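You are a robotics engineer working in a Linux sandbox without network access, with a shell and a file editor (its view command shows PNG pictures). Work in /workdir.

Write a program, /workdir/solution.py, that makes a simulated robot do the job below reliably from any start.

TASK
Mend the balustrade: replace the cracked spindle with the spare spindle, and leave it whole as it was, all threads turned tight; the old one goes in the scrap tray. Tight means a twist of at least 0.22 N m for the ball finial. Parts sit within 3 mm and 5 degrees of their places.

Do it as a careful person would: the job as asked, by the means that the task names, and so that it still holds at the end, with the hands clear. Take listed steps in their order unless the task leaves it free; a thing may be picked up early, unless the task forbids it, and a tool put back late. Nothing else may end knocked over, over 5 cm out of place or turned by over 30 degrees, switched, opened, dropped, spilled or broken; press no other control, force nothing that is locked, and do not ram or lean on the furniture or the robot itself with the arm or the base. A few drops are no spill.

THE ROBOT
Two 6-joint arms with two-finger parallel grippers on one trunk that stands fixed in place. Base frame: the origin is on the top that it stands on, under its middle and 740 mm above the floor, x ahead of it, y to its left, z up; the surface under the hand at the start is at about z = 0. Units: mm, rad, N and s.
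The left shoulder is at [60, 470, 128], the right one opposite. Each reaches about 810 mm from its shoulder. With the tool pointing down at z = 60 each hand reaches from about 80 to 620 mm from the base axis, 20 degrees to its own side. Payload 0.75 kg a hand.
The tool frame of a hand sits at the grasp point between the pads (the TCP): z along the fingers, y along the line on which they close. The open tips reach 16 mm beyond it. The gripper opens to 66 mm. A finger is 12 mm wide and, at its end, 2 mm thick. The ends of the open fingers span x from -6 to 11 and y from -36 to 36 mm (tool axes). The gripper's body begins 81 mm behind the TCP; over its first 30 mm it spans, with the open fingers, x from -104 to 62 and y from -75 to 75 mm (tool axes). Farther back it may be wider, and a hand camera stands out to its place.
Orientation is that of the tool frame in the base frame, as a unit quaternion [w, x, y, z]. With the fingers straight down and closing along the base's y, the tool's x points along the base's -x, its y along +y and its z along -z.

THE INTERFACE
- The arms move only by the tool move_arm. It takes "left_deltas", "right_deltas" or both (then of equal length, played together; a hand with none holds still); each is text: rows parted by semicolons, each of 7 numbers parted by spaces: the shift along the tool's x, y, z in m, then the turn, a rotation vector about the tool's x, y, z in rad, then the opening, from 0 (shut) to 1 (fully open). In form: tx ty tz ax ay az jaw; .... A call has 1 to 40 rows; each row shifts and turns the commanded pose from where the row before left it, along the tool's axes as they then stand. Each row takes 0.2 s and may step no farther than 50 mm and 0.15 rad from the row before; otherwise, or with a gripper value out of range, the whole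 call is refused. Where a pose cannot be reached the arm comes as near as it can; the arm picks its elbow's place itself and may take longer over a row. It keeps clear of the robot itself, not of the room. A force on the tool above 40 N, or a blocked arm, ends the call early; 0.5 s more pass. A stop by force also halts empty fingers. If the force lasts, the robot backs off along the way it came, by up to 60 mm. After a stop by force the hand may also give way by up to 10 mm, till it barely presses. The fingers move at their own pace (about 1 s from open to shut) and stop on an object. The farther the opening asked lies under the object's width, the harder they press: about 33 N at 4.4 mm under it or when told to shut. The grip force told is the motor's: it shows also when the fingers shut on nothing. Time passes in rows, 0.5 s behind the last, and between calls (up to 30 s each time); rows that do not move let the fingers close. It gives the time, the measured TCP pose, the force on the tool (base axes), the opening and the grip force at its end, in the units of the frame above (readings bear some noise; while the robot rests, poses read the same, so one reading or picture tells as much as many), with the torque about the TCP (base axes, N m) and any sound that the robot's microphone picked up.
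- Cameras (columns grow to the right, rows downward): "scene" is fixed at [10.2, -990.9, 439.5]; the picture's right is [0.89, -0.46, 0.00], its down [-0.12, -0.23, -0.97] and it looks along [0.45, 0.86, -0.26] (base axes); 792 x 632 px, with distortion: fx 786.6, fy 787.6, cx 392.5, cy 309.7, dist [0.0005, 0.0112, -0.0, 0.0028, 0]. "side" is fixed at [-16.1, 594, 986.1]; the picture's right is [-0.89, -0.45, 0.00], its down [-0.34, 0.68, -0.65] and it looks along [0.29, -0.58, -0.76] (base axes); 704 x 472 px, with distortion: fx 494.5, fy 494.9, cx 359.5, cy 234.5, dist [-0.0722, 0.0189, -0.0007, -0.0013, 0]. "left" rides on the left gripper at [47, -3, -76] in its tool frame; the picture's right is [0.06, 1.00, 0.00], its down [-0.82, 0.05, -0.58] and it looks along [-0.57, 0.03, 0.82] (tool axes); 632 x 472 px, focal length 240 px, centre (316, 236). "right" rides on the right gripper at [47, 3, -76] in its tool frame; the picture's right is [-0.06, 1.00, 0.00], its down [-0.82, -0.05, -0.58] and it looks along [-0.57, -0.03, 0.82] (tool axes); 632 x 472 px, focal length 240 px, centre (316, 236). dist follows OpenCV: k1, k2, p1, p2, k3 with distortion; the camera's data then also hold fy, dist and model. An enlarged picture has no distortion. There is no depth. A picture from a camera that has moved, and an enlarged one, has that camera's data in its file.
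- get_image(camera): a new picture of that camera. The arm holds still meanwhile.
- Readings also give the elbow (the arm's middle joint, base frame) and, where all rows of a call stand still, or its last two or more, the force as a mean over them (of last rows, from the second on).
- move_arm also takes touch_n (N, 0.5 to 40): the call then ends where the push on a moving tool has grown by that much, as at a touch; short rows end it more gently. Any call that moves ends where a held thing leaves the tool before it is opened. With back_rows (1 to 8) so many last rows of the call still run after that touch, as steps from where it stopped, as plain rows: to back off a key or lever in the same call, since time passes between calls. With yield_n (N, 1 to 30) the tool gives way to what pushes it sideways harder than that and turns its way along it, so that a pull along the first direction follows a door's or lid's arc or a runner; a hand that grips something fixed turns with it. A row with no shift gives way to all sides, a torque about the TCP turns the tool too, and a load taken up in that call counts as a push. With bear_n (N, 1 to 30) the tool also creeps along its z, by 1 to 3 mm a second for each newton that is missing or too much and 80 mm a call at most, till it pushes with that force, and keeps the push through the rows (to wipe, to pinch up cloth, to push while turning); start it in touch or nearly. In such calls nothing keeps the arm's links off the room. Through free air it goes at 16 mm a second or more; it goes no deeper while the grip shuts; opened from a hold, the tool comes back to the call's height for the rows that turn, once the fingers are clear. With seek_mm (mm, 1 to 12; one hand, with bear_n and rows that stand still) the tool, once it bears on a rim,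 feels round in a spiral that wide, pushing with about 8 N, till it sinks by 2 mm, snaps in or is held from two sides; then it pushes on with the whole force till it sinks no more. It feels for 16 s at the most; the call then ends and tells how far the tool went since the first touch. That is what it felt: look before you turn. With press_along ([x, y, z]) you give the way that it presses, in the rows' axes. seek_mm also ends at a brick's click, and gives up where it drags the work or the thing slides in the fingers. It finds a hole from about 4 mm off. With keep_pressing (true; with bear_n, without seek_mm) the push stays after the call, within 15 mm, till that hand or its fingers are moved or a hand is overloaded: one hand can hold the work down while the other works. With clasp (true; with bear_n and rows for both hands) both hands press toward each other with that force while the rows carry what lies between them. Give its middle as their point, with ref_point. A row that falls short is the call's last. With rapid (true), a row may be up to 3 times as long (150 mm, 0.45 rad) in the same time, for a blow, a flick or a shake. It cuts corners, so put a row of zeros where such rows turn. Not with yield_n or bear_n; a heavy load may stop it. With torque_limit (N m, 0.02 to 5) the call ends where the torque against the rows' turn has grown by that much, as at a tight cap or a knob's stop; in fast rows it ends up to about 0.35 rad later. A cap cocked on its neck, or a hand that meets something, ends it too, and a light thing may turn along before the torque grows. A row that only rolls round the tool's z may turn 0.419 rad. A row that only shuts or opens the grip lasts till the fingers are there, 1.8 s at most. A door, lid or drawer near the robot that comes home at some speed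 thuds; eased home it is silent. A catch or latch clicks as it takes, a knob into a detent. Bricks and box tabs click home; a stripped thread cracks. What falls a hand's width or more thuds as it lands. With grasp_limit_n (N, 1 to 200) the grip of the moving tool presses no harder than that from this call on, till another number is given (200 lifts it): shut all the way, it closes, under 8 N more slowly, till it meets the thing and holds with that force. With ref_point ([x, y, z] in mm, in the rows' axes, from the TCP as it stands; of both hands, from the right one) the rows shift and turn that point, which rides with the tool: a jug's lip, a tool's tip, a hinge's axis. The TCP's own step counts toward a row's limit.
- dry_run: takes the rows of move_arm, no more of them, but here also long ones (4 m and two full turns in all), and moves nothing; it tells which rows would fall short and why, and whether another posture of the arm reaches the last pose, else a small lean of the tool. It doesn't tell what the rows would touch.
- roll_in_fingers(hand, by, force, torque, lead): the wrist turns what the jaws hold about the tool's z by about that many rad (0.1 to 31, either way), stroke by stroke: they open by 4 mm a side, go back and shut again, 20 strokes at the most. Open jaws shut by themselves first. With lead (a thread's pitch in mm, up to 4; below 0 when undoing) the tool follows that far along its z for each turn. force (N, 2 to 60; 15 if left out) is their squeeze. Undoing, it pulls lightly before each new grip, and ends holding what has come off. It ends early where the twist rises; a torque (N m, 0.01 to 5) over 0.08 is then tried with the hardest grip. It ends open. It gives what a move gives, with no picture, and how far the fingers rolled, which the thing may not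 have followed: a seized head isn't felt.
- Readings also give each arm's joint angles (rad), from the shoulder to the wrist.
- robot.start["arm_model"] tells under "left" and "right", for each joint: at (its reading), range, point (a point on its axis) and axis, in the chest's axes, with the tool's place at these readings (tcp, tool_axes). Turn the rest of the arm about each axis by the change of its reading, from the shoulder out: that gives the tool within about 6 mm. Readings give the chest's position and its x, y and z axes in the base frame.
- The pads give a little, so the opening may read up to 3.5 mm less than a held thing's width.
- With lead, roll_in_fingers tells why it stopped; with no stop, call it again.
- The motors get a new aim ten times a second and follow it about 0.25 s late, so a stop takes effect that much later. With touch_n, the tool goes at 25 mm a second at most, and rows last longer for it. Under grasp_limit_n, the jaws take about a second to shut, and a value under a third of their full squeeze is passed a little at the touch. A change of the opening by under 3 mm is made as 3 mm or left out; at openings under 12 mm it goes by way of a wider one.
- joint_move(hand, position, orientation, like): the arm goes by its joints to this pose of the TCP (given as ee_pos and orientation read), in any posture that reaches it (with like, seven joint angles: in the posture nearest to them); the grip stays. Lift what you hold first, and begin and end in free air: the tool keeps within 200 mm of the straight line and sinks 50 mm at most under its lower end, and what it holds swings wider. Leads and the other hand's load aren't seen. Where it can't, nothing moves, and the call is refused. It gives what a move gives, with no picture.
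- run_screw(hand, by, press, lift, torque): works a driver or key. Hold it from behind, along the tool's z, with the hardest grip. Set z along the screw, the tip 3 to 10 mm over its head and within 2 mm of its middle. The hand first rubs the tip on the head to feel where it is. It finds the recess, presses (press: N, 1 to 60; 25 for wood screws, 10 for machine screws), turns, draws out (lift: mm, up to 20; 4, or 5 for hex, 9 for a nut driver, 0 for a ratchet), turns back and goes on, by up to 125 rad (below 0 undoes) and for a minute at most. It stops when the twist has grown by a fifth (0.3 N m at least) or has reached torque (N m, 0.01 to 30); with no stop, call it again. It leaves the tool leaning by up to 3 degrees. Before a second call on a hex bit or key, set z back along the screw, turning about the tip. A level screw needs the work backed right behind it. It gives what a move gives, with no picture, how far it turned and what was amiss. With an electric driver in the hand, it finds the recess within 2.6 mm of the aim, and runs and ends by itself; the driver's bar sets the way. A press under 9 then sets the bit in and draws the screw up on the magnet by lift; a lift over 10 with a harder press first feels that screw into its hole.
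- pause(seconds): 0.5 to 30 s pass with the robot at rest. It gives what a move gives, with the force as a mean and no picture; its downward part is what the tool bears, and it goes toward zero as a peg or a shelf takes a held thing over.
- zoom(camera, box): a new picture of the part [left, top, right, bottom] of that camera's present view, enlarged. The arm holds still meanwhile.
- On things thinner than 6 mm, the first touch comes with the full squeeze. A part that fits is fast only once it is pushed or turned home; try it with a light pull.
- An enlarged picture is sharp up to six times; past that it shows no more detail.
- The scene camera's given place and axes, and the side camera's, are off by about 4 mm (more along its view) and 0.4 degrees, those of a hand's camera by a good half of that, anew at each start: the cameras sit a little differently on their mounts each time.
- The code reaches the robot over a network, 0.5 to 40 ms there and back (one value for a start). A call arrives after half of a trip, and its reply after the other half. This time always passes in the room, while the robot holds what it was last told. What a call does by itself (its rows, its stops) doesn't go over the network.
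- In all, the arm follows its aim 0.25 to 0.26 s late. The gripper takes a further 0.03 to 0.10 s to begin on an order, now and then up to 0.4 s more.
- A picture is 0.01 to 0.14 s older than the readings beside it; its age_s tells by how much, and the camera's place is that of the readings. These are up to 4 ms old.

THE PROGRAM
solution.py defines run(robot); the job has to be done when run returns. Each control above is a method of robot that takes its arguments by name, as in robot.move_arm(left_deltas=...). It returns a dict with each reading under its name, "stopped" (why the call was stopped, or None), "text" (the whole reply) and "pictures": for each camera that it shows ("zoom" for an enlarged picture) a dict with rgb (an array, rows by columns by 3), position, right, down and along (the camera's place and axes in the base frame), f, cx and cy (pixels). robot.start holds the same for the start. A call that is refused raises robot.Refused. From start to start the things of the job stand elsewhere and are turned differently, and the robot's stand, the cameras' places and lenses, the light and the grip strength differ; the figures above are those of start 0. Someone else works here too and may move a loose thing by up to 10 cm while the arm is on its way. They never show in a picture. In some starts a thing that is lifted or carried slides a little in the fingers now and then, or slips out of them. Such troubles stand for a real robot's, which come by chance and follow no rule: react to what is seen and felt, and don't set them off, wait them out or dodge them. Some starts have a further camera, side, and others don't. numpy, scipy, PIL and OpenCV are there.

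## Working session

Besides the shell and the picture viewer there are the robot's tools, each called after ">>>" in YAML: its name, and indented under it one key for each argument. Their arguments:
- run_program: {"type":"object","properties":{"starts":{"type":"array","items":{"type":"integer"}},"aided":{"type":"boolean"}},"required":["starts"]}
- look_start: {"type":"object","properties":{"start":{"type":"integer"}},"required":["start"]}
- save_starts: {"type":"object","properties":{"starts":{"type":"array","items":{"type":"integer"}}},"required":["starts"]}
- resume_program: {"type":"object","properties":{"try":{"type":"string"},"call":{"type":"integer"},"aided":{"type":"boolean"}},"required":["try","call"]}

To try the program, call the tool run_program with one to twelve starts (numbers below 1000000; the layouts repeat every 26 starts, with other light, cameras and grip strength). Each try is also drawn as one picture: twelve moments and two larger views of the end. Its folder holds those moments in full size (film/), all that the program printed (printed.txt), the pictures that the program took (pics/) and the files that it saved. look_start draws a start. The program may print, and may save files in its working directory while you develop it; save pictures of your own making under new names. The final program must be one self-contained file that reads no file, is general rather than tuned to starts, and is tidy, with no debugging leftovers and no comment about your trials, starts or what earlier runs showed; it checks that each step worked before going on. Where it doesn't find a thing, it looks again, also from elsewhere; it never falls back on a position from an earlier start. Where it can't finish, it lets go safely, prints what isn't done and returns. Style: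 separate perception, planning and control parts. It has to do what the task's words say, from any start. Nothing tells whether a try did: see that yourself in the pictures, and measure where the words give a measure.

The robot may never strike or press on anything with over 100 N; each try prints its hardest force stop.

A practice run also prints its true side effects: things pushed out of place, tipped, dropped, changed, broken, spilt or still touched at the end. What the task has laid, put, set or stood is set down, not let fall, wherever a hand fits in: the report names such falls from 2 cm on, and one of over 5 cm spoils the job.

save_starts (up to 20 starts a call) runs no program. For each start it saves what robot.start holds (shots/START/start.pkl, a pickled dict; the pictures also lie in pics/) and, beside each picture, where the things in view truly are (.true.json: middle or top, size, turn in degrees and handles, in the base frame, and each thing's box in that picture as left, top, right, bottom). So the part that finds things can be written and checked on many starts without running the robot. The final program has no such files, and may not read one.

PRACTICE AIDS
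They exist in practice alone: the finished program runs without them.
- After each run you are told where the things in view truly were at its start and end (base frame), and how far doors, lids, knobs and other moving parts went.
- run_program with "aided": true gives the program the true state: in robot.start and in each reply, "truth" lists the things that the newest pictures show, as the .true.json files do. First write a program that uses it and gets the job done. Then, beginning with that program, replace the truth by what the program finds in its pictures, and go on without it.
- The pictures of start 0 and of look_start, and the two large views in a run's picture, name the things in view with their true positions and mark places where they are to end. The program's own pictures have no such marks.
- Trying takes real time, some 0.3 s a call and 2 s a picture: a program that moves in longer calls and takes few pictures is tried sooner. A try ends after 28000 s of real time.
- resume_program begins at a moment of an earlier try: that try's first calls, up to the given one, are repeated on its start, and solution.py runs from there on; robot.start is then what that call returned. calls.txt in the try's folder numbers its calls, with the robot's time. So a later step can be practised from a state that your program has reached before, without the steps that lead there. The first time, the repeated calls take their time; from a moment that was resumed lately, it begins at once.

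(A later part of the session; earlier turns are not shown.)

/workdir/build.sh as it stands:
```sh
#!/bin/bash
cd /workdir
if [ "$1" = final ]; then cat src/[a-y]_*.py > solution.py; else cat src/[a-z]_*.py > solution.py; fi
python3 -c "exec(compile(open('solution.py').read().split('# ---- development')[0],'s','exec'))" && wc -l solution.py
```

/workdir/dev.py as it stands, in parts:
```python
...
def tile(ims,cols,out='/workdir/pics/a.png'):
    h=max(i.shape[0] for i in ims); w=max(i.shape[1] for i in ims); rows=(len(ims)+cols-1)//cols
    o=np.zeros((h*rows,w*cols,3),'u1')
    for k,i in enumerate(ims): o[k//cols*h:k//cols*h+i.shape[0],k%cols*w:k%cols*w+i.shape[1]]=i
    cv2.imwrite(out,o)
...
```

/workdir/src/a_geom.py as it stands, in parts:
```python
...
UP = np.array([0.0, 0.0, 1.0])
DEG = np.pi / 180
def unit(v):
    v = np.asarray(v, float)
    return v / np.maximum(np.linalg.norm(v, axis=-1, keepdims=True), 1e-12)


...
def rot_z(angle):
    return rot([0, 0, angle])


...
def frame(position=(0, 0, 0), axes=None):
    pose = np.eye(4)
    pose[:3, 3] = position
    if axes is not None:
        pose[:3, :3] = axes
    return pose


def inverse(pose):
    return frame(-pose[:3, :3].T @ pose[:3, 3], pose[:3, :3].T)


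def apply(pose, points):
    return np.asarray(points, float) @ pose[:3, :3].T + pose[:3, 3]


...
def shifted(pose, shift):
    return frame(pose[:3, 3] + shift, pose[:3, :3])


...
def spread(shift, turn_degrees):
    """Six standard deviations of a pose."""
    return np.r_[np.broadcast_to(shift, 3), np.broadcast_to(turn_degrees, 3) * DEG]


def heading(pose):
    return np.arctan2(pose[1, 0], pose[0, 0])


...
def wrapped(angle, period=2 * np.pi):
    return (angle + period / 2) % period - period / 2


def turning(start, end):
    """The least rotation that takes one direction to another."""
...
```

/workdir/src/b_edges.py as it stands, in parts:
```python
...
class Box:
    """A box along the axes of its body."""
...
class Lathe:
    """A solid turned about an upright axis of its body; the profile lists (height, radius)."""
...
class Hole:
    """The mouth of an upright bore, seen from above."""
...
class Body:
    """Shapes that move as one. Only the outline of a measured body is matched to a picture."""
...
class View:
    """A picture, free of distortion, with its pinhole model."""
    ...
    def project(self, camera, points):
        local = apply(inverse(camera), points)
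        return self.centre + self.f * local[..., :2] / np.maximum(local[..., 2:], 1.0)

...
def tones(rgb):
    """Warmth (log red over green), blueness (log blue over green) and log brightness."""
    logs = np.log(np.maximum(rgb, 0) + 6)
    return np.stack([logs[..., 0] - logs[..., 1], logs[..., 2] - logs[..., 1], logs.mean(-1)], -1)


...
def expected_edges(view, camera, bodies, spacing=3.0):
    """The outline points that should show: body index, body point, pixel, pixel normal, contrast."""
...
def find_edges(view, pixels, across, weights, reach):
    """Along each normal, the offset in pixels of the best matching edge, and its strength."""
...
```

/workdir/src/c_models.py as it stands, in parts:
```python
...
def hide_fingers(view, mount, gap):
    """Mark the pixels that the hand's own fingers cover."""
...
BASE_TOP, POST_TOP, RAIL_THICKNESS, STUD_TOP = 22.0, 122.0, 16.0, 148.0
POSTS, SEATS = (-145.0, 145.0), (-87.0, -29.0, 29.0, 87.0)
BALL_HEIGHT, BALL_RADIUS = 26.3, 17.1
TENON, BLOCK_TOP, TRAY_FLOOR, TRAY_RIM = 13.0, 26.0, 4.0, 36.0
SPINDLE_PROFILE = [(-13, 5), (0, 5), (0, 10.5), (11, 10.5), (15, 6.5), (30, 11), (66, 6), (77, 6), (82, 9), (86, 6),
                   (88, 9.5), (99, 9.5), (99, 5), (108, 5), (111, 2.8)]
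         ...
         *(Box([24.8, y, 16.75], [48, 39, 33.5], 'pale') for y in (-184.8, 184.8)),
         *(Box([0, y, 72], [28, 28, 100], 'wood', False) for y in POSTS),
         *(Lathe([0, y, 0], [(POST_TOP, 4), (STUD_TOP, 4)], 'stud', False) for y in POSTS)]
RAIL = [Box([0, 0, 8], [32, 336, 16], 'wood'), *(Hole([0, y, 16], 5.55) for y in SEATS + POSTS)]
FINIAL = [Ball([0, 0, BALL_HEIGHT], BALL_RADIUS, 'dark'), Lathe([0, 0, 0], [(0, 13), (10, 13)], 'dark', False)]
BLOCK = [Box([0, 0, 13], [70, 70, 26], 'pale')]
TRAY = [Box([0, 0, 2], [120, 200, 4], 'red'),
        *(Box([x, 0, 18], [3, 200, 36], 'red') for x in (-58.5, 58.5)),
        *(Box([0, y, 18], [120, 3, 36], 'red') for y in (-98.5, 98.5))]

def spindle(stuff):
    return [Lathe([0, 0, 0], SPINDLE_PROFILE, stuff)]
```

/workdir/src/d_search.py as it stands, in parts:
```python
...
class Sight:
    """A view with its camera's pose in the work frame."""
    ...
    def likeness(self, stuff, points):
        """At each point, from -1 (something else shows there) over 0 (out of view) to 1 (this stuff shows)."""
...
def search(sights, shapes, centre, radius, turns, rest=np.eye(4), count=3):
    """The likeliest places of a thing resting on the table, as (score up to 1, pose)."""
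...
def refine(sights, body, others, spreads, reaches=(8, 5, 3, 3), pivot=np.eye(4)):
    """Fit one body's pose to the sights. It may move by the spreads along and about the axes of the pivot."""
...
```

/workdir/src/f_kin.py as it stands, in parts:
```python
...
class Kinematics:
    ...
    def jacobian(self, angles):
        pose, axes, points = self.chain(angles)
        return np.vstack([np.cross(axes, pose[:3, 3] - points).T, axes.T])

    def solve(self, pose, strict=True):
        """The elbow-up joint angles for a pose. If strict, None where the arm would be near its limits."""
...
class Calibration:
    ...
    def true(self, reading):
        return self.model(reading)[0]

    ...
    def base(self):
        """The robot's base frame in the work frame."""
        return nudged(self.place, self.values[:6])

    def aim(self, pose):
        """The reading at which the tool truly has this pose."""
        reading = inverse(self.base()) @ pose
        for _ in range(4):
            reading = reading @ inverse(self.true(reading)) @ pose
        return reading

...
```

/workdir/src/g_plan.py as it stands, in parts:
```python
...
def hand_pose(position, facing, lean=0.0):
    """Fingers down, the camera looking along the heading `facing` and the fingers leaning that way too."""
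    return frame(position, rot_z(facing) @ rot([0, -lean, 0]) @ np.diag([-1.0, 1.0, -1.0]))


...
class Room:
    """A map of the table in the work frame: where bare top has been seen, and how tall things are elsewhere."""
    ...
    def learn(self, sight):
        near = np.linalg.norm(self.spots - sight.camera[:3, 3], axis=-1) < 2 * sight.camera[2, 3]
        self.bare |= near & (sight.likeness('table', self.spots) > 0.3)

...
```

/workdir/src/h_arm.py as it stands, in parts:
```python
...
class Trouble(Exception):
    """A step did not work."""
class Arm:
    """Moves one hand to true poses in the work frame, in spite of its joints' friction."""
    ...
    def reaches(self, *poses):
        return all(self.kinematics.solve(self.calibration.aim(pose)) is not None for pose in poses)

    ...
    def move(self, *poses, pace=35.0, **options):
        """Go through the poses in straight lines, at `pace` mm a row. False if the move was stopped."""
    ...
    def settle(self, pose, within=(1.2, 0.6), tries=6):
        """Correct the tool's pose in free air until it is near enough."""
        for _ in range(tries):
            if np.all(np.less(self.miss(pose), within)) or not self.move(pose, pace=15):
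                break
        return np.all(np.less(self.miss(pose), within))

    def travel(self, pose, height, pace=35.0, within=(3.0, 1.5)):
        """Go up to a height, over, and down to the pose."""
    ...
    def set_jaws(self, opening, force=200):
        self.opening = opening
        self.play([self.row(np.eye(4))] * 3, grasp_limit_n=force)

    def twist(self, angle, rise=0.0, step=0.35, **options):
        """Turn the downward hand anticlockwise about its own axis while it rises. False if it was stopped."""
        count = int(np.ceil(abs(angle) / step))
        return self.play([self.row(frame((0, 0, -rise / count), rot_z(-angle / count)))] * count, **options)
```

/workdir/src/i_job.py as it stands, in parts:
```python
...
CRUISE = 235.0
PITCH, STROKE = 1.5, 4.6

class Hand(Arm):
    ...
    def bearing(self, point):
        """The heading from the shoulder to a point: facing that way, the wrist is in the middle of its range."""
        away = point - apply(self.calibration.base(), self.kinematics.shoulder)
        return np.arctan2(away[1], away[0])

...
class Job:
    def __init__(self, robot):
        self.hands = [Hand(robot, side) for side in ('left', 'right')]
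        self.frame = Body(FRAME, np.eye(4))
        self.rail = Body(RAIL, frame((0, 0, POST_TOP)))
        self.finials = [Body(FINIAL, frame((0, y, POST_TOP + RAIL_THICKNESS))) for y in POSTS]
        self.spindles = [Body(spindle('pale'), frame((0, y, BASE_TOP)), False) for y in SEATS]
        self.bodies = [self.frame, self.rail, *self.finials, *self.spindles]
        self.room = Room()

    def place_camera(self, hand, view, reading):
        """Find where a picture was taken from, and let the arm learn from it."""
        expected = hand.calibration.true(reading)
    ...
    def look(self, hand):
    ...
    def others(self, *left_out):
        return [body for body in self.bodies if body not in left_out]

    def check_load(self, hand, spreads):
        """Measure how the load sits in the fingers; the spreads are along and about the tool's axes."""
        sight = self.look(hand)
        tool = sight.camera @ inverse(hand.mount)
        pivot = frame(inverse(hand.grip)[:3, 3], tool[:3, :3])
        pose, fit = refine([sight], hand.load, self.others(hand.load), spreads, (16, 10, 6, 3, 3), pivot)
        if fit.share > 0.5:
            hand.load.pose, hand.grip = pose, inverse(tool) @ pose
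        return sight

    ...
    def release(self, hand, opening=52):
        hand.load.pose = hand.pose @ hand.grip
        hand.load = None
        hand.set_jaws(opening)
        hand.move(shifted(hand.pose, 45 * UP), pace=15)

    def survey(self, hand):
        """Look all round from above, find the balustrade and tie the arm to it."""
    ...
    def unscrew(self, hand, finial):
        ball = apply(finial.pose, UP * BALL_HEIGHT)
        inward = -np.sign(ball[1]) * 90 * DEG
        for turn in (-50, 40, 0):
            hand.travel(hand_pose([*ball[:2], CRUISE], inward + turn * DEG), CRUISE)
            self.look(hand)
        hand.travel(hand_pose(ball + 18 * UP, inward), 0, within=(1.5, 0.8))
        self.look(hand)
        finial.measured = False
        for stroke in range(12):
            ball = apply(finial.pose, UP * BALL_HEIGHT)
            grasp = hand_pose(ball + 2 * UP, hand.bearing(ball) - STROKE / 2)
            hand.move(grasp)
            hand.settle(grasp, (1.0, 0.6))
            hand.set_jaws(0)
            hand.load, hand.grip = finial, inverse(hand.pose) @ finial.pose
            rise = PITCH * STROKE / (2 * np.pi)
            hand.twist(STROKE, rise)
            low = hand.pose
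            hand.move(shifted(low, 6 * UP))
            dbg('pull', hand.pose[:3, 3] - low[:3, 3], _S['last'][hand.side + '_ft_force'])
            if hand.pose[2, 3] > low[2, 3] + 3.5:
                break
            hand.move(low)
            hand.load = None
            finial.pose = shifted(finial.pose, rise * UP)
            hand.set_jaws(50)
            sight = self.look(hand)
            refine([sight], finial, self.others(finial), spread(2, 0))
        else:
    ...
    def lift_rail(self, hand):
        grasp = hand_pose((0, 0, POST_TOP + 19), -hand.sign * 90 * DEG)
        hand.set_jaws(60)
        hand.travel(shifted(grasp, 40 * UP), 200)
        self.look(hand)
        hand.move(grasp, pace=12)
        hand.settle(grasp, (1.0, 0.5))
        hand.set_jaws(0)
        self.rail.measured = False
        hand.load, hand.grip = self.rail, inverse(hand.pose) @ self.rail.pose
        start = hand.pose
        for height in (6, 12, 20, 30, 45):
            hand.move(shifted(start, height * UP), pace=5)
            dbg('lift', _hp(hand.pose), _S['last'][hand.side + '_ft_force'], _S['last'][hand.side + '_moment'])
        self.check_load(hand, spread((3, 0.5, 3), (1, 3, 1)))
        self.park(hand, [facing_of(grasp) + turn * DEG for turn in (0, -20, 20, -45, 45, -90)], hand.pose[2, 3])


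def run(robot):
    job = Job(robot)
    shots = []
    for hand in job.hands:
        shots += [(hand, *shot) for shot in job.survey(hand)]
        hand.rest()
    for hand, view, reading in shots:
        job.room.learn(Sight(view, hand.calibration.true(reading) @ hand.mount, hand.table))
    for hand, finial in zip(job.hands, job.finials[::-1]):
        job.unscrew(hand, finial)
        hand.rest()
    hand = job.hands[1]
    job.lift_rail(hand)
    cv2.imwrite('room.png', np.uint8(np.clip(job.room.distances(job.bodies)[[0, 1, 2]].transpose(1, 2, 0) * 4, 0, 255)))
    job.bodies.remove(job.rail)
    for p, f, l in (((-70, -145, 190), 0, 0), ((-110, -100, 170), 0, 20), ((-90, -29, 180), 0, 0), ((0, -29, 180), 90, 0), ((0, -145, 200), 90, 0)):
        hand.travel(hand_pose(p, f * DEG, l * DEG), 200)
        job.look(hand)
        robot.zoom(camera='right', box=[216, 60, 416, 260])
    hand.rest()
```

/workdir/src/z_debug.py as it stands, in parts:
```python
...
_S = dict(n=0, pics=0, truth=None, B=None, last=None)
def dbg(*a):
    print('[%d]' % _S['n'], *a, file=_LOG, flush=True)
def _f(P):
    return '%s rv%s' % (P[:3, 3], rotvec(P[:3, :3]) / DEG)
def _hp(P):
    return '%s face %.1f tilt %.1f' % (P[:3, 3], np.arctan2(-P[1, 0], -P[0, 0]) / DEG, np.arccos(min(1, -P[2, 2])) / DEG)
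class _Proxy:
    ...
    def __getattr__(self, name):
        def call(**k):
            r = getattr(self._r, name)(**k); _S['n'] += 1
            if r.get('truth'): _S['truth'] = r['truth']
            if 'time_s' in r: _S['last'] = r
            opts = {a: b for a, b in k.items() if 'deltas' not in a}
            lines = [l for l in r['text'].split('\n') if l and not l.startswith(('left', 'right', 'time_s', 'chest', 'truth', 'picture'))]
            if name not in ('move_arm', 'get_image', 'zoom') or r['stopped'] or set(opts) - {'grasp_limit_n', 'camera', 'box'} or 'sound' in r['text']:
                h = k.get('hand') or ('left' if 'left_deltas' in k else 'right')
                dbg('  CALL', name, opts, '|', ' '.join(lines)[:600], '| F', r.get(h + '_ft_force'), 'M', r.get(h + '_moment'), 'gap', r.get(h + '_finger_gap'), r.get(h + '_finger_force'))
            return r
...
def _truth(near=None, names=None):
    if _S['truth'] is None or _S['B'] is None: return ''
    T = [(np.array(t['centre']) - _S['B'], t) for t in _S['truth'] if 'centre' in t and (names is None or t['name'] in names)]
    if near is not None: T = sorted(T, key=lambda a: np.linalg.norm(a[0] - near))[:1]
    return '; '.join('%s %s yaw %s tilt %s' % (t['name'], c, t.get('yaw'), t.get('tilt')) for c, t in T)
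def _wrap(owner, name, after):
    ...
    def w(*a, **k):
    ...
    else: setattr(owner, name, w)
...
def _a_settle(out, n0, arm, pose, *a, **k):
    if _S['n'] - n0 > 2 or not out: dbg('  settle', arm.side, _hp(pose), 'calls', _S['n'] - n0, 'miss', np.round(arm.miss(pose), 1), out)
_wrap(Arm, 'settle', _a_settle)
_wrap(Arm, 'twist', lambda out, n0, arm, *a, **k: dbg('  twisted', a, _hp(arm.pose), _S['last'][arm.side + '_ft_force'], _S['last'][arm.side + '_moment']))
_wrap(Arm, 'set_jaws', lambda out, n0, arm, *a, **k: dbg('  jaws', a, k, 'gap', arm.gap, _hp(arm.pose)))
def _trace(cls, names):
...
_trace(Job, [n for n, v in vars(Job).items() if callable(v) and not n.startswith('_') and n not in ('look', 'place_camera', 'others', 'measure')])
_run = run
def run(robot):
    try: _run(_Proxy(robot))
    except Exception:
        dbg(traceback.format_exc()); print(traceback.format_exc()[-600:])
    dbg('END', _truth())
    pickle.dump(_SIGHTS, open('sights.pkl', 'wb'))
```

View /workdir/pics/a.png

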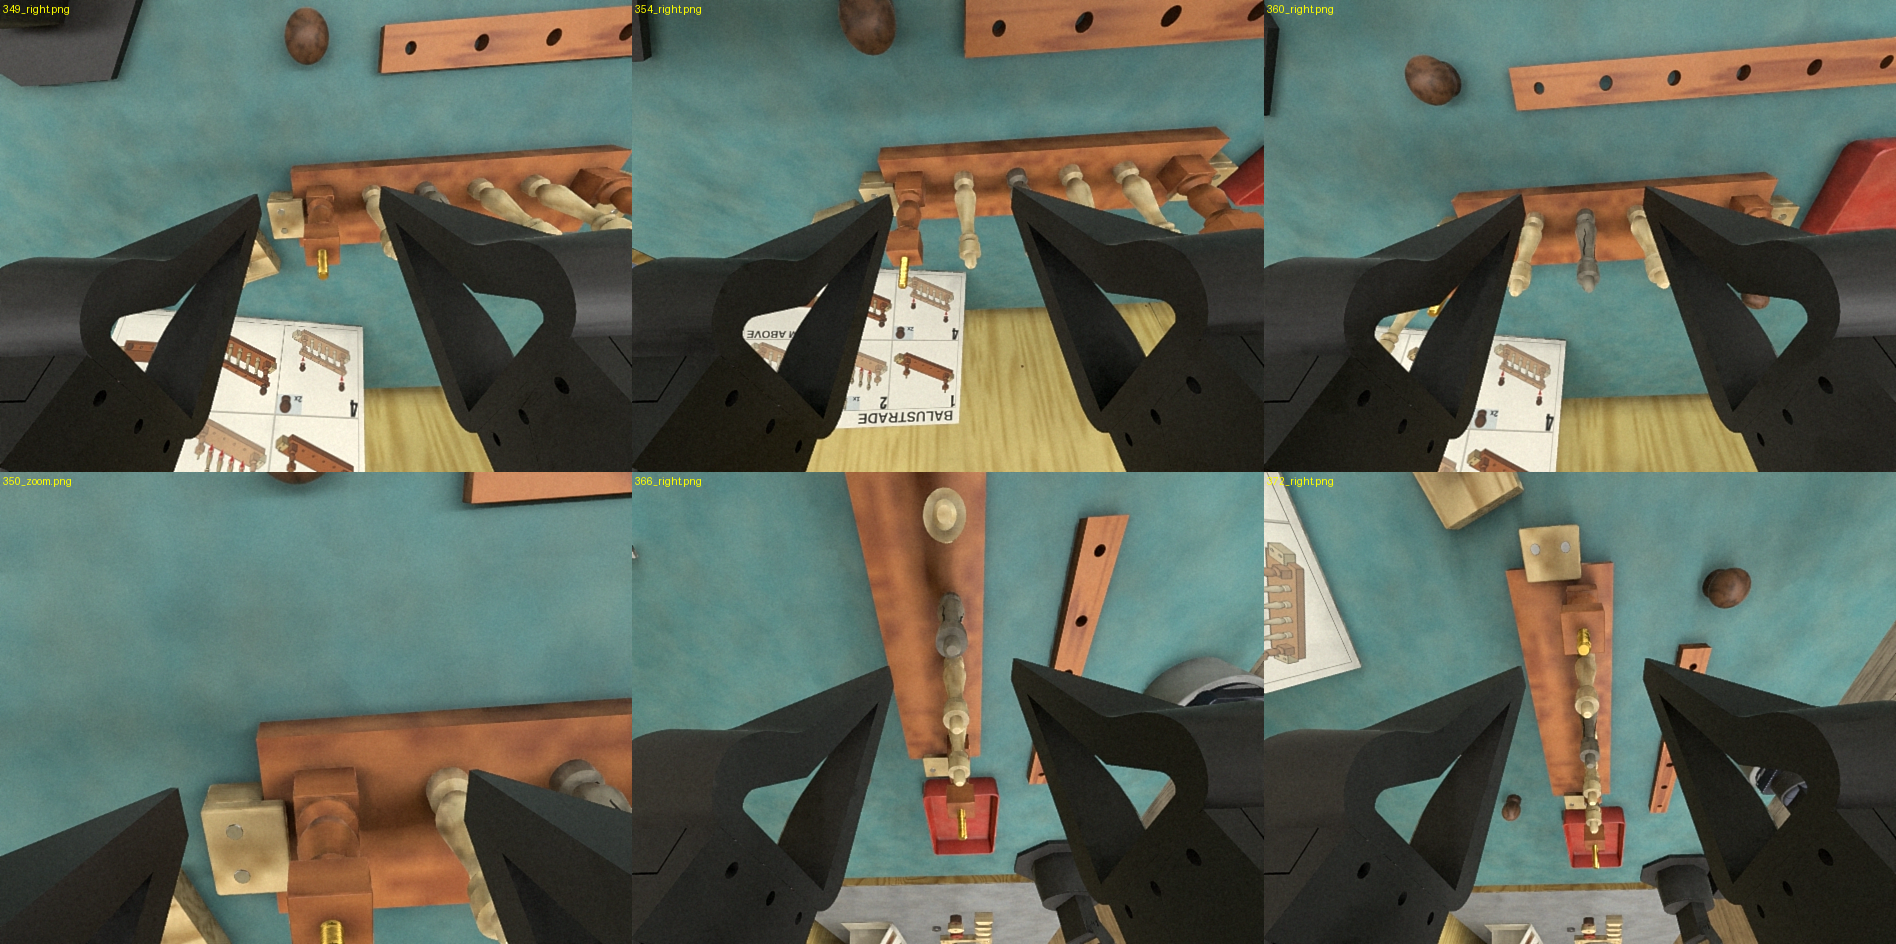

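```bash
cd /workdir && cat >> dev.py <<'E'
def sights(run):
    out={}
    for n,side,rgb,f,c,cam,mount,gap,table,truth in pickle.load(open(glob.glob(f'/workdir/runs/{run}*/sights.pkl')[0],'rb')):
        v=View(dict(rgb=rgb,f=f,cx=c[0]+.5,cy=c[1]+.5,right=[1,0,0],down=[0,1,0],along=[0,0,1],position=[0,0,0])); hide_fingers(v,mount,gap)
        s=Sight(v,cam,table); s.mount,s.truth,s.side,s.gap=mount,truth,side,gap; out[n]=s
    return out
def rect(s,origin,u,v,ur,vr,k=5,grid=10):
    U,V=np.meshgrid(np.arange(ur[0],ur[1],1/k),np.arange(vr[1],vr[0],-1/k))
    P=np.array(origin)+U[...,None]*np.array(u)+V[...,None]*np.array(v)
    im=cv2.remap(s.view.rgb,s.view.project(s.camera,P).astype('f4'),None,cv2.INTER_CUBIC).clip(0,255).astype('u1')[...,::-1].copy()
    for a in range(int(np.ceil(ur[0]/grid))*grid,int(ur[1]),grid): x=int((a-ur[0])*k); im[::4,x]=255; cv2.putText(im,str(a),(x,10),0,.35,(0,255,255))
    for a in range(int(np.ceil(vr[0]/grid))*grid+grid,int(vr[1]),grid): y=int((vr[1]-a)*k); im[y,::4]=255; cv2.putText(im,str(a),(0,y),0,.35,(0,255,255))
    return im
E
python3 - <<'E'
from dev import *
S=sights('008'); print(list(S)[-6:])
ims=[rect(S[315],[0,-145,0],[0,1,0],[0,0,1],(-30,30),(10,165)),rect(S[315],[-14,-145,0],[0,1,0],[0,0,1],(-30,30),(10,165)),rect(S[315],[0,-87,0],[0,1,0],[0,0,1],(-30,30),(10,165)),rect(S[332],[0,-145,122],[1,0,0],[0,1,0],(-30,30),(-60,60)),rect(S[332],[0,-145,146],[1,0,0],[0,1,0],(-30,30),(-60,60))]
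tile(ims,5)
for n,p in((315,[0,-145,135]),(332,[0,-145,140]),(315,[0,-145,142])):
    s=S[n]; x=s.view.project(s.camera,np.array(p,float)).round().astype(int); print(s.tones[x[1],x[0]-3:x[0]+4].T)
E
```

```text
[303, 310, 315, 320, 326, 332]
[[ 0.38  0.34  0.32  0.33  0.35  0.41  0.47]
 [-0.44 -0.43 -0.46 -0.49 -0.51 -0.54 -0.55]
 [ 0.24  0.47  0.54  0.53  0.49  0.37  0.12]]
[[ 0.58  0.55  0.52  0.52  0.52  0.53  0.53]
 [-1.16 -0.99 -0.85 -0.83 -0.9  -0.95 -0.94]
 [-0.4  -0.22 -0.03  0.02 -0.05 -0.13 -0.15]]
[[ 0.42  0.39  0.36  0.35  0.36  0.43  0.52]
 [-0.44 -0.51 -0.53 -0.54 -0.55 -0.62 -0.77]
 [ 0.2   0.36  0.47  0.5   0.48  0.34  0.04]]
```

View /workdir/pics/a.png

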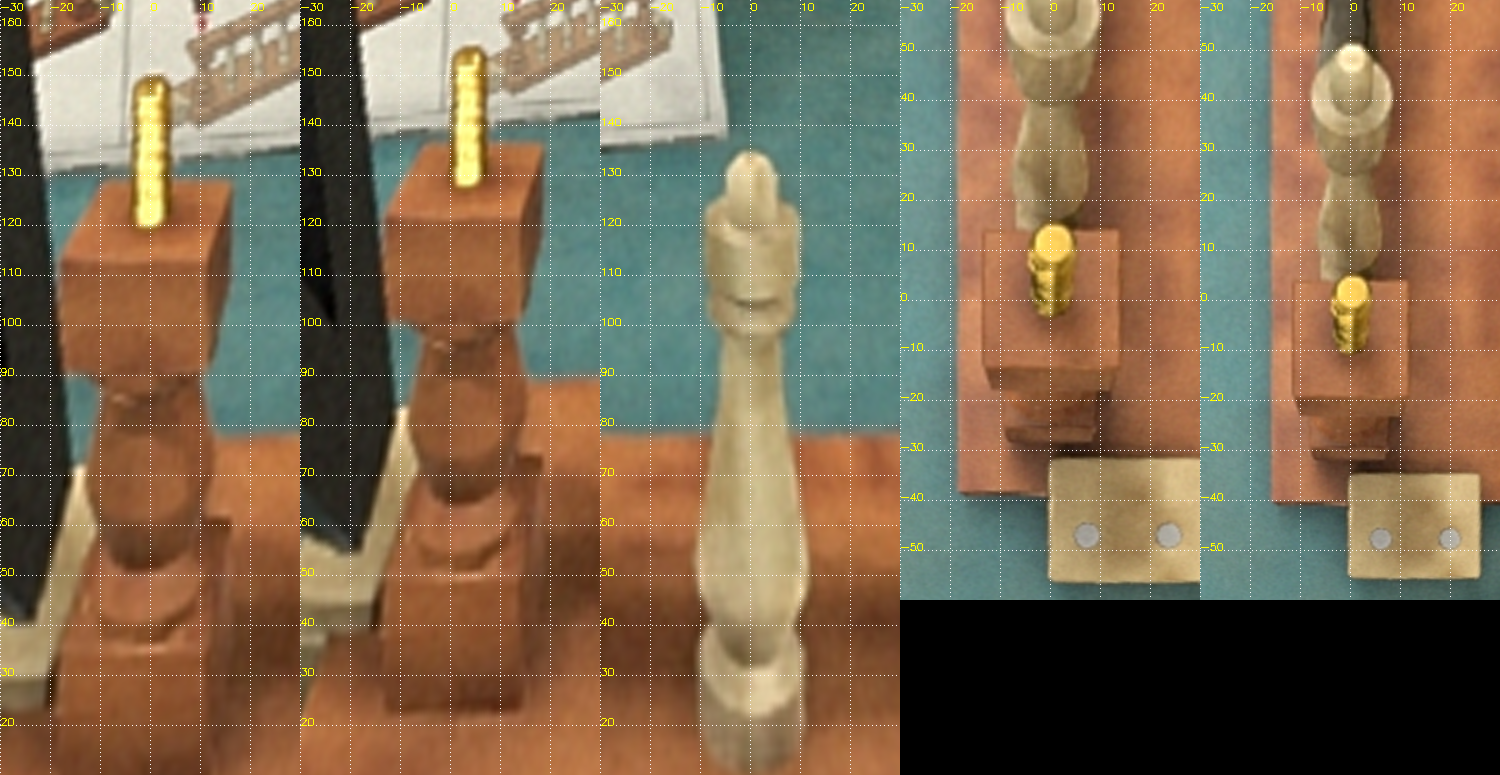

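```bash
cd /workdir && python3 - <<'E'
from dev import *
S=sights('008')
s=S[320]; 
# end hole radius
for y,r0 in((-145,4.5),(-87,5.5)):
    best=[]
    for r in np.arange(3.8,6.2,0.2):
        b=Body([RAIL[0],Hole([0,y,16],r)],frame([-127,83,0])); P,f=refine([s],b,[],spread((2,2,0),(0,0,1)))
        o,l,p,a,w=expected_edges(s.view,s.camera,[Body(b.shapes,P)],1.5); k=np.hypot(l[:,0],l[:,1]-y)<7; off,st=find_edges(s.view,p[k],a[k],w[k],3); best.append((round(r,1),round(float(np.mean(off[st>.3])),2)))
    print(y,best[::2])
E
python3 - <<'E'
s=open('/workdir/src/c_models.py').read()
s=s.replace("""         *(Box([0, y, 72], [28, 28, 100], 'wood', False) for y in POSTS),
         *(Lathe([0, y, 0], [(POST_TOP, 4), (STUD_TOP, 4)], 'stud', False) for y in POSTS)]
RAIL = [Box([0, 0, 8], [32, 336, 16], 'wood'), *(Hole([0, y, 16], 5.55) for y in SEATS + POSTS)]""",
"""         *(Box([0, y, z], [27, 27, 22], 'wood', False) for y in POSTS for z in (33, 111)),
         *(Lathe([0, y, 0], [(44, 12), (100, 12)], 'wood', False) for y in POSTS),
         *(Lathe([0, y, 0], [(POST_TOP, 4), (STUD_TOP, 4)], 'brass', False) for y in POSTS)]
RAIL = [Box([0, 0, 8], [32, 336, 16], 'wood'), *(Hole([0, y, 16], 5.55) for y in SEATS),
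        *(Hole([0, y, 16], 4.55) for y in POSTS)]""")
s=s.replace("""def spindle(stuff):
    return [Lathe([0, 0, 0], SPINDLE_PROFILE, stuff)]""","""def spindle(stuff, foot=0.0):
    return [Lathe([0, 0, foot], SPINDLE_PROFILE, stuff)]""")
open('/workdir/src/c_models.py','w').write(s)

s=open('/workdir/src/i_job.py').read()
s=s.replace("PITCH, STROKE = 1.5, 4.6","PITCH, STROKE = 1.25, 4.6")
s=s.replace('''        self.room = Room()
''','''        self.room = Room()
        self.block = Body(BLOCK + spindle('pale', BLOCK_TOP), np.eye(4), False)
        self.tray = Body(TRAY, np.eye(4), False)
''')
s=s.replace("for stroke in range(12):","for stroke in range(16):")
s=s.replace("hand.move(shifted(low, 6 * UP))","hand.move(shifted(low, 6 * UP))").replace("low[2, 3] + 3.5","low[2, 3] + 1.5")
s=s.replace("""            sight = self.look(hand)
            refine([sight], finial, self.others(finial), spread(2, 0))
""","").replace("            dbg('pull', hand.pose[:3, 3] - low[:3, 3], _S['last'][hand.side + '_ft_force'])\n","")
s=s.replace("            dbg('lift', _hp(hand.pose), _S['last'][hand.side + '_ft_force'], _S['last'][hand.side + '_moment'])\n","")
s=s.replace("hand.settle(grasp, (1.0, 0.6))","hand.settle(grasp, (1.5, 0.8))")
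s=s[:s.index("def run(robot)")].rstrip('\n')+'''

    def spot(self, sights, body, centre, radius, period):
        """Find a thing that stands on the table. Its looks repeat when it is turned by the period."""
        turns = np.arange(0, period, 7.5 * DEG) if period else [0.0]
        found = []
        for score, pose in search(sights, body.shapes, centre, radius, turns):
            if score > 0.35:
                pose, fit = refine(sights, Body(body.shapes, pose), self.others(body),
                                   spread((8, 8, 1.5), (0, 0, 5 if period else 0)), (14, 8, 5, 3, 3))
                found.append((fit.share * score, fit.share, pose))
        _, share, pose = max(found, key=lambda option: option[0], default=(0, 0, None))
        if share > 0.4:
            body.pose = pose
        return share > 0.4

    def find(self, hand, body, period, facing, height):
        for turn in (0, 0):
            hand.travel(hand_pose([*body.pose[:2, 3], height], facing), 215)
            before = body.pose
            if self.spot([self.look(hand)], body, body.pose[:2, 3], 130, period):
                if np.linalg.norm(before[:2, 3] - body.pose[:2, 3]) < 20:
                    return
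        raise Trouble('not found')

    def take(self, hand, body, grasp, opening):
        hand.set_jaws(opening)
        hand.move(grasp @ frame((0, 0, -25)))
        hand.settle(grasp @ frame((0, 0, -25)), (2.0, 1.0))
        hand.move(grasp, pace=12)
        hand.settle(grasp, (1.0, 0.5))
        hand.set_jaws(0)
        body.measured = False
        hand.load, hand.grip = body, inverse(hand.pose) @ body.pose

    def find_cracked(self, hand):
        facing = hand.bearing(np.zeros(3))
        hand.travel(hand_pose((-60, 60 * hand.sign, 220), facing, 15 * DEG), 215)
        sight = self.look(hand)
        greyness = []
        for body in self.spindles:
            points = apply(body.pose, np.outer(np.arange(20, 100, 4), UP))
            greyness.append(np.mean(sight.likeness('grey', points) - sight.likeness('pale', points)))
        dbg('grey', np.round(greyness, 2).tolist())
        cracked = self.spindles[int(np.argmax(greyness))]
        cracked.shapes = spindle('grey')
        return cracked

    def pull_cracked(self, hand, cracked):
        collar = apply(cracked.pose, 93 * UP)
        side = np.array([-45.0 if hand.calibration.base()[0, 3] < -190 else 45.0, 0, 0])
        for lean in np.arange(10, 36, 2) * DEG:
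            grasp = hand_pose(collar, hand.bearing(collar), lean) @ frame((0, 0, -4))
            above, out = grasp @ frame((0, 0, -60)), shifted(grasp, side + 28 * UP)
            if hand.reaches(grasp, above, out, shifted(grasp, 30 * UP)):
                break
        dbg('lean', lean / DEG)
        hand.travel(above, 0)
        self.look(hand)
        self.take(hand, cracked, grasp, 44)
        start = hand.pose
        for height in (8, 16, 28):
            hand.move(shifted(start, height * UP), pace=5)
            dbg('lift', _hp(hand.pose), _S['last'][hand.side + '_ft_force'])
        hand.move(out, pace=15)
        self.check_load(hand, spread((2, 0.5, 2), (1, 4, 1)))
        high = shifted(out, [0, 150 * hand.sign, 140])
        hand.move(high, pace=25)

    def lay_cracked(self, hand, cracked):
        facing = heading(self.tray.pose) + 90 * DEG
        facing = hand.bearing(self.tray.pose[:3, 3]) + wrapped(facing - hand.bearing(self.tray.pose[:3, 3]), np.pi)
        hand.travel(hand_pose([*self.tray.pose[:2, 3], 230], facing), 260, pace=25)
        self.spot([self.check_load(hand, spread((2, 0.5, 2), (1, 4, 1)))], self.tray, self.tray.pose[:2, 3], 130, np.pi)
        ahead = rot_z(facing)[:, 0]
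        tool = hand_pose((0, 0, 0), facing, -15 * DEG)
        foot = apply(tool @ hand.grip, -TENON * UP)
        rest = self.tray.pose[:3, 3] * [1, 1, 0] - 55 * ahead + (TRAY_FLOOR + 3) * UP
        hand.travel(shifted(tool, rest - foot + 15 * UP), 0, pace=20)
        self.look(hand)
        hand.set_jaws(0, 8)
        length, steep = np.linalg.norm(foot), np.arcsin(-unit(foot)[2])
        flat = np.arcsin((TRAY_FLOOR + 19 - rest[2]) / length)
        for slope in np.linspace(steep, flat, 5):
            hand.move(shifted(tool, rest + length * (np.cos(slope) * ahead + np.sin(slope) * UP)), pace=8)
            dbg('lay', _hp(hand.pose), _S['last'][hand.side + '_ft_force'], hand.gap)
        self.look(hand)
        self.release(hand, 36)
        self.bodies.remove(cracked)
        hand.move(shifted(hand.pose, 80 * UP))
        self.look(hand)

    def fit_spare(self, hand, seat):
        facing = hand.bearing(self.block.pose[:3, 3])
        self.find(hand, self.block, np.pi / 2, facing, 200)
        spare = Body(spindle('pale'), shifted(self.block.pose, BLOCK_TOP * UP), False)
        self.block.shapes = BLOCK
        self.bodies.append(spare)
        self.take(hand, spare, hand_pose(apply(spare.pose, 95 * UP), facing), 44)
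        start = hand.pose
        for height in (8, 16, 35):
            hand.move(shifted(start, height * UP), pace=5)
            dbg('lift', _hp(hand.pose), _S['last'][hand.side + '_ft_force'])
        facing = -hand.sign * 90 * DEG
        target = lambda height: upright(seat + height * UP, hand.grip, facing)
        hand.travel(shifted(target(30), [-55, 0, 0]), 275, pace=25)
        self.check_load(hand, spread((2, 0.5, 2), (1, 4, 0)))
        hand.travel(target(TENON + 6), 0, pace=15)
        self.check_load(hand, spread((1, 0.5, 1), (1, 2, 0)))
        hand.settle(target(TENON + 3), (0.8, 0.4))
        for height in (10, 6, 2, -2, -4):
            hand.move(target(height), pace=4)
            dbg('insert', _f(hand.pose @ hand.grip), _S['last'][hand.side + '_ft_force'])
        self.release(hand, 44)
        self.look(hand)

    def fit_rail(self, hand):
        facing = -hand.sign * 90 * DEG
        along = facing + wrapped(heading(self.rail.pose) + 90 * DEG - facing, np.pi)
        self.find(hand, self.rail, np.pi, along, 130)
        along = facing + wrapped(heading(self.rail.pose) + 90 * DEG - facing, np.pi)
        self.take(hand, self.rail, hand_pose([*self.rail.pose[:2, 3], 19.5], along), 56)
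        hand.move(shifted(hand.pose, 60 * UP), pace=10)
        self.check_load(hand, spread((3, 0.5, 3), (1, 3, 1)))
        turn = heading(hand_pose((0, 0, 0), facing) @ hand.grip)
        target = lambda height: frame((0, 0, height), rot_z(turn - wrapped(turn, np.pi))) @ inverse(hand.grip)
        hand.travel(target(STUD_TOP + 16), STUD_TOP + 36, pace=25)
        self.check_load(hand, spread((2, 0.5, 2), (1, 2, 1)))
        hand.settle(target(STUD_TOP + 4), (0.7, 0.25), 10)
        self.check_load(hand, spread((1, 0.5, 1), (1, 1, 1)))
        for height in (145, 141, 136, 131, 126, 122, 119):
            hand.move(target(height), pace=4)
            dbg('insert', _f(hand.pose @ hand.grip), _S['last'][hand.side + '_ft_force'], _S['last'][hand.side + '_moment'])
            if (hand.pose @ hand.grip)[2, 3] > height + 9:
                self.check_load(hand, spread((1, 0.5, 1), (1, 3, 1)))
                raise Trouble('rail stuck')
        self.check_load(hand, spread((1, 0.5, 1), (1, 1, 1)))
        self.release(hand, 50)

    def screw_on(self, hand, finial, y):
        facing = hand.bearing(finial.pose[:3, 3])
        self.find(hand, finial, 0, facing, 130)
        self.take(hand, finial, hand_pose([*finial.pose[:2, 3], BALL_HEIGHT + 2], facing), 54)
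        hand.move(shifted(hand.pose, 40 * UP), pace=12)
        stud = np.array([0, y, 0])
        start = hand.bearing(stud) + STROKE / 2
        target = lambda height, facing=start: hand_pose(stud + height * UP, facing) @ frame(-apply(hand.grip, np.zeros(3)))
        hand.travel(target(STUD_TOP + 20, -np.sign(y) * 90 * DEG), 200, pace=25)
        self.check_load(hand, spread((3, 0.5, 3), 0))
        hand.travel(target(STUD_TOP + 4), 0)
        hand.settle(target(STUD_TOP + 3), (0.7, 0.4), 10)
        for height in (147, 144, 142):
            hand.move(target(height), pace=3)
            dbg('insert', _f(hand.pose @ hand.grip), _S['last'][hand.side + '_ft_force'])
        for stroke in range(14):
            hand.set_jaws(0, 12)
            free = hand.twist(-STROKE, -PITCH * STROKE / (2 * np.pi), 0.2, torque_limit=0.15)
            finial.pose = hand.pose @ hand.grip
            hand.load = None
            if not free:
                break
            hand.set_jaws(50)
            self.look(hand)
            dbg(_truth(hand.pose[:3, 3]))
            grasp = hand_pose([0, y, max(finial.pose[2, 3], 138) + BALL_HEIGHT + 2], start)
            hand.move(grasp)
            hand.settle(grasp, (1.5, 0.8))
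            hand.grip = inverse(hand.pose) @ frame((0, y, finial.pose[2, 3]))
        hand.set_jaws(0)
        self.look(hand)
        dbg(_truth(hand.pose[:3, 3]))
        for step in range(30):
            hand.twist(-0.02)
            if abs(_S['last'][hand.side + '_moment'][2]) > 0.4:
                break
        hand.set_jaws(50)
        hand.move(shifted(hand.pose, 45 * UP), pace=15)
        self.look(hand)
        dbg(_truth(hand.pose[:3, 3]))


def upright(place, grip, facing):
    """The tool's pose that stands a held round thing upright at a place."""
    tool = hand_pose((0, 0, 0), facing)
    tool = frame((0, 0, 0), turning((tool @ grip)[:3, 2], UP)) @ tool
    return shifted(tool, place - (tool @ grip)[:3, 3])


def run(robot):
    job = Job(robot)
    left, right = job.hands
    shots = []
    for hand in job.hands:
        shots += [(hand, *shot) for shot in job.survey(hand)]
        hand.rest()
    for hand, finial in zip(job.hands, job.finials[::-1]):
        for turn in (-50, 40):
            hand.travel(hand_pose([*finial.pose[:2, 3], CRUISE], (turn - hand.sign * 90) * DEG), CRUISE)
            job.look(hand)
        hand.rest()
    sights = [Sight(view, hand.calibration.true(reading) @ hand.mount, hand.table) for hand, view, reading in shots]
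    for sight in sights:
        job.room.learn(sight)
    job.spot(sights[:4], job.tray, (0, 250), 300, np.pi)
    job.spot(sights[4:], job.block, (0, -250), 300, np.pi / 2)
    job.bodies += [job.tray, job.block]
    for hand, finial in zip(job.hands, job.finials[::-1]):
        job.unscrew(hand, finial)
        hand.rest()
    job.lift_rail(right)
    right.rest()
    cracked = job.find_cracked(left)
    seat = cracked.pose[:3, 3].copy()
    job.pull_cracked(left, cracked)
    job.lay_cracked(left, cracked)
    left.rest()
    job.fit_spare(right, seat)
    job.fit_rail(right)
    for hand, finial, y in zip(job.hands[::-1], job.finials, POSTS):
        job.screw_on(hand, finial, y)
        hand.rest()
'''
s=s.replace("        for turn in (-50, 40, 0):\n            hand.travel(hand_pose([*ball[:2], CRUISE], inward + turn * DEG), CRUISE)\n            self.look(hand)\n","        hand.travel(hand_pose([*ball[:2], CRUISE], inward), CRUISE)\n        self.look(hand)\n")
open('/workdir/src/i_job.py','w').write(s)
s=open('/workdir/src/z_debug.py').read()
s=s.replace("_run = run\n",'''_MOVES = []
_move = Arm.move
def _logged_move(arm, *poses, **k):
    q = lambda R: arm.kinematics.solve(R, False)
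    a, l0 = q(arm.reading), arm.lead.copy(); t = q(arm.calibration.aim(poses[-1])); out = _move(arm, *poses, **k)
    _MOVES.append((_S['n'], arm.side, a, t, q(arm.reading), l0, arm.lead.copy(), bool(arm.load), arm.kinematics.jacobian(t)))
    return out
Arm.move = _logged_move
_run = run
''').replace("    pickle.dump(_SIGHTS","    pickle.dump(_MOVES, open('moves.pkl', 'wb'))\n    pickle.dump(_SIGHTS")
s=s.replace("_wrap(Arm, 'twist', lambda out, n0, arm, *a, **k: dbg(","_wrap(Arm, 'twist', lambda out, n0, arm, *a, **k: a[0] < 0 and dbg(")
s=s.replace("_wrap(Arm, 'set_jaws', lambda out, n0, arm, *a, **k: dbg(","_wrap(Arm, 'set_jaws', lambda out, n0, arm, *a, **k: a[0] == 0 and abs(arm.gap - 32.5) > 1 and dbg(")
s=s.replace("if _S['n'] - n0 > 2 or not out:","if not out:")
s=s.replace("or set(opts) - {'grasp_limit_n', 'camera', 'box'}","or set(opts) - {'grasp_limit_n', 'camera', 'box', 'torque_limit'}")
open('/workdir/src/z_debug.py','w').write(s)
E
./build.sh
```

```text
-145 [(np.float64(3.8), 0.8), (np.float64(4.2), 0.31), (np.float64(4.6), -0.2), (np.float64(5.0), -0.69), (np.float64(5.4), -1.19), (np.float64(5.8), -1.69), (np.float64(6.2), -2.19)]
-87 [(np.float64(3.8), 2.13), (np.float64(4.2), 1.75), (np.float64(4.6), 1.23), (np.float64(5.0), 0.75), (np.float64(5.4), 0.2), (np.float64(5.8), -0.26), (np.float64(6.2), -0.81)]
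1424 solution.py
```

>>> run_program:
  starts: [0]
  aided: true

```text
start 0: the program ran to its end; ended at 1051 s after 591 calls; force stops 1, the hardest at 48 N; side effects: none; picture: runs/009_start0/film.png
truly, at the start (base frame, mm): spindle middle [285.0, -13.0, 71.0], turned -90.0 degrees; spindle middle [285.0, -71.0, 71.0], turned -90.0 degrees; spare spindle middle [375.0, -353.0, 75.0], turned -71.0 degrees; spindle middle [285.0, -187.0, 71.0], turned -90.0 degrees; top rail middle [285.0, -100.0, 130.0], turned -90.0 degrees; ball finial middle [285.0, 45.0, 159.0], turned -90.0 degrees; ball finial middle [285.0, -245.0, 159.0], turned -90.0 degrees; cracked spindle middle [285.0, -129.0, 71.0], turned -90.0 degrees; gallery scrap top [285.0, 245.0, 4.0], turned -90.0 degrees; drilled block middle [375.0, -353.0, 13.0], turned -71.0 degrees; scrap tray middle [285.0, 245.0, 18.0], turned -90.0 degrees; leaflet middle [616.0, -407.0, 133.0], turned -102.0 degrees
truly, at the end (base frame, mm): spindle middle [285.0, -13.0, 71.0], turned -90.0 degrees; spindle middle [285.0, -71.0, 71.0], turned -90.0 degrees; spare spindle middle [195.0, -158.0, 10.0], turned -176.0 degrees; spindle middle [285.0, -187.0, 71.0], turned -89.0 degrees; top rail middle [286.0, -100.0, 130.0], turned -90.0 degrees; ball finial middle [285.0, 45.0, 160.0], turned 96.0 degrees; ball finial middle [285.0, -245.0, 160.0], turned 136.0 degrees; cracked spindle middle [289.0, 234.0, 14.0], turned 175.0 degrees; gallery scrap top [285.0, 245.0, 4.0], turned -90.0 degrees; drilled block middle [374.0, -353.0, 13.0], turned -71.0 degrees; scrap tray middle [285.0, 245.0, 18.0], turned -90.0 degrees; leaflet middle [616.0, -407.0, 133.0], turned -102.0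 degrees
```

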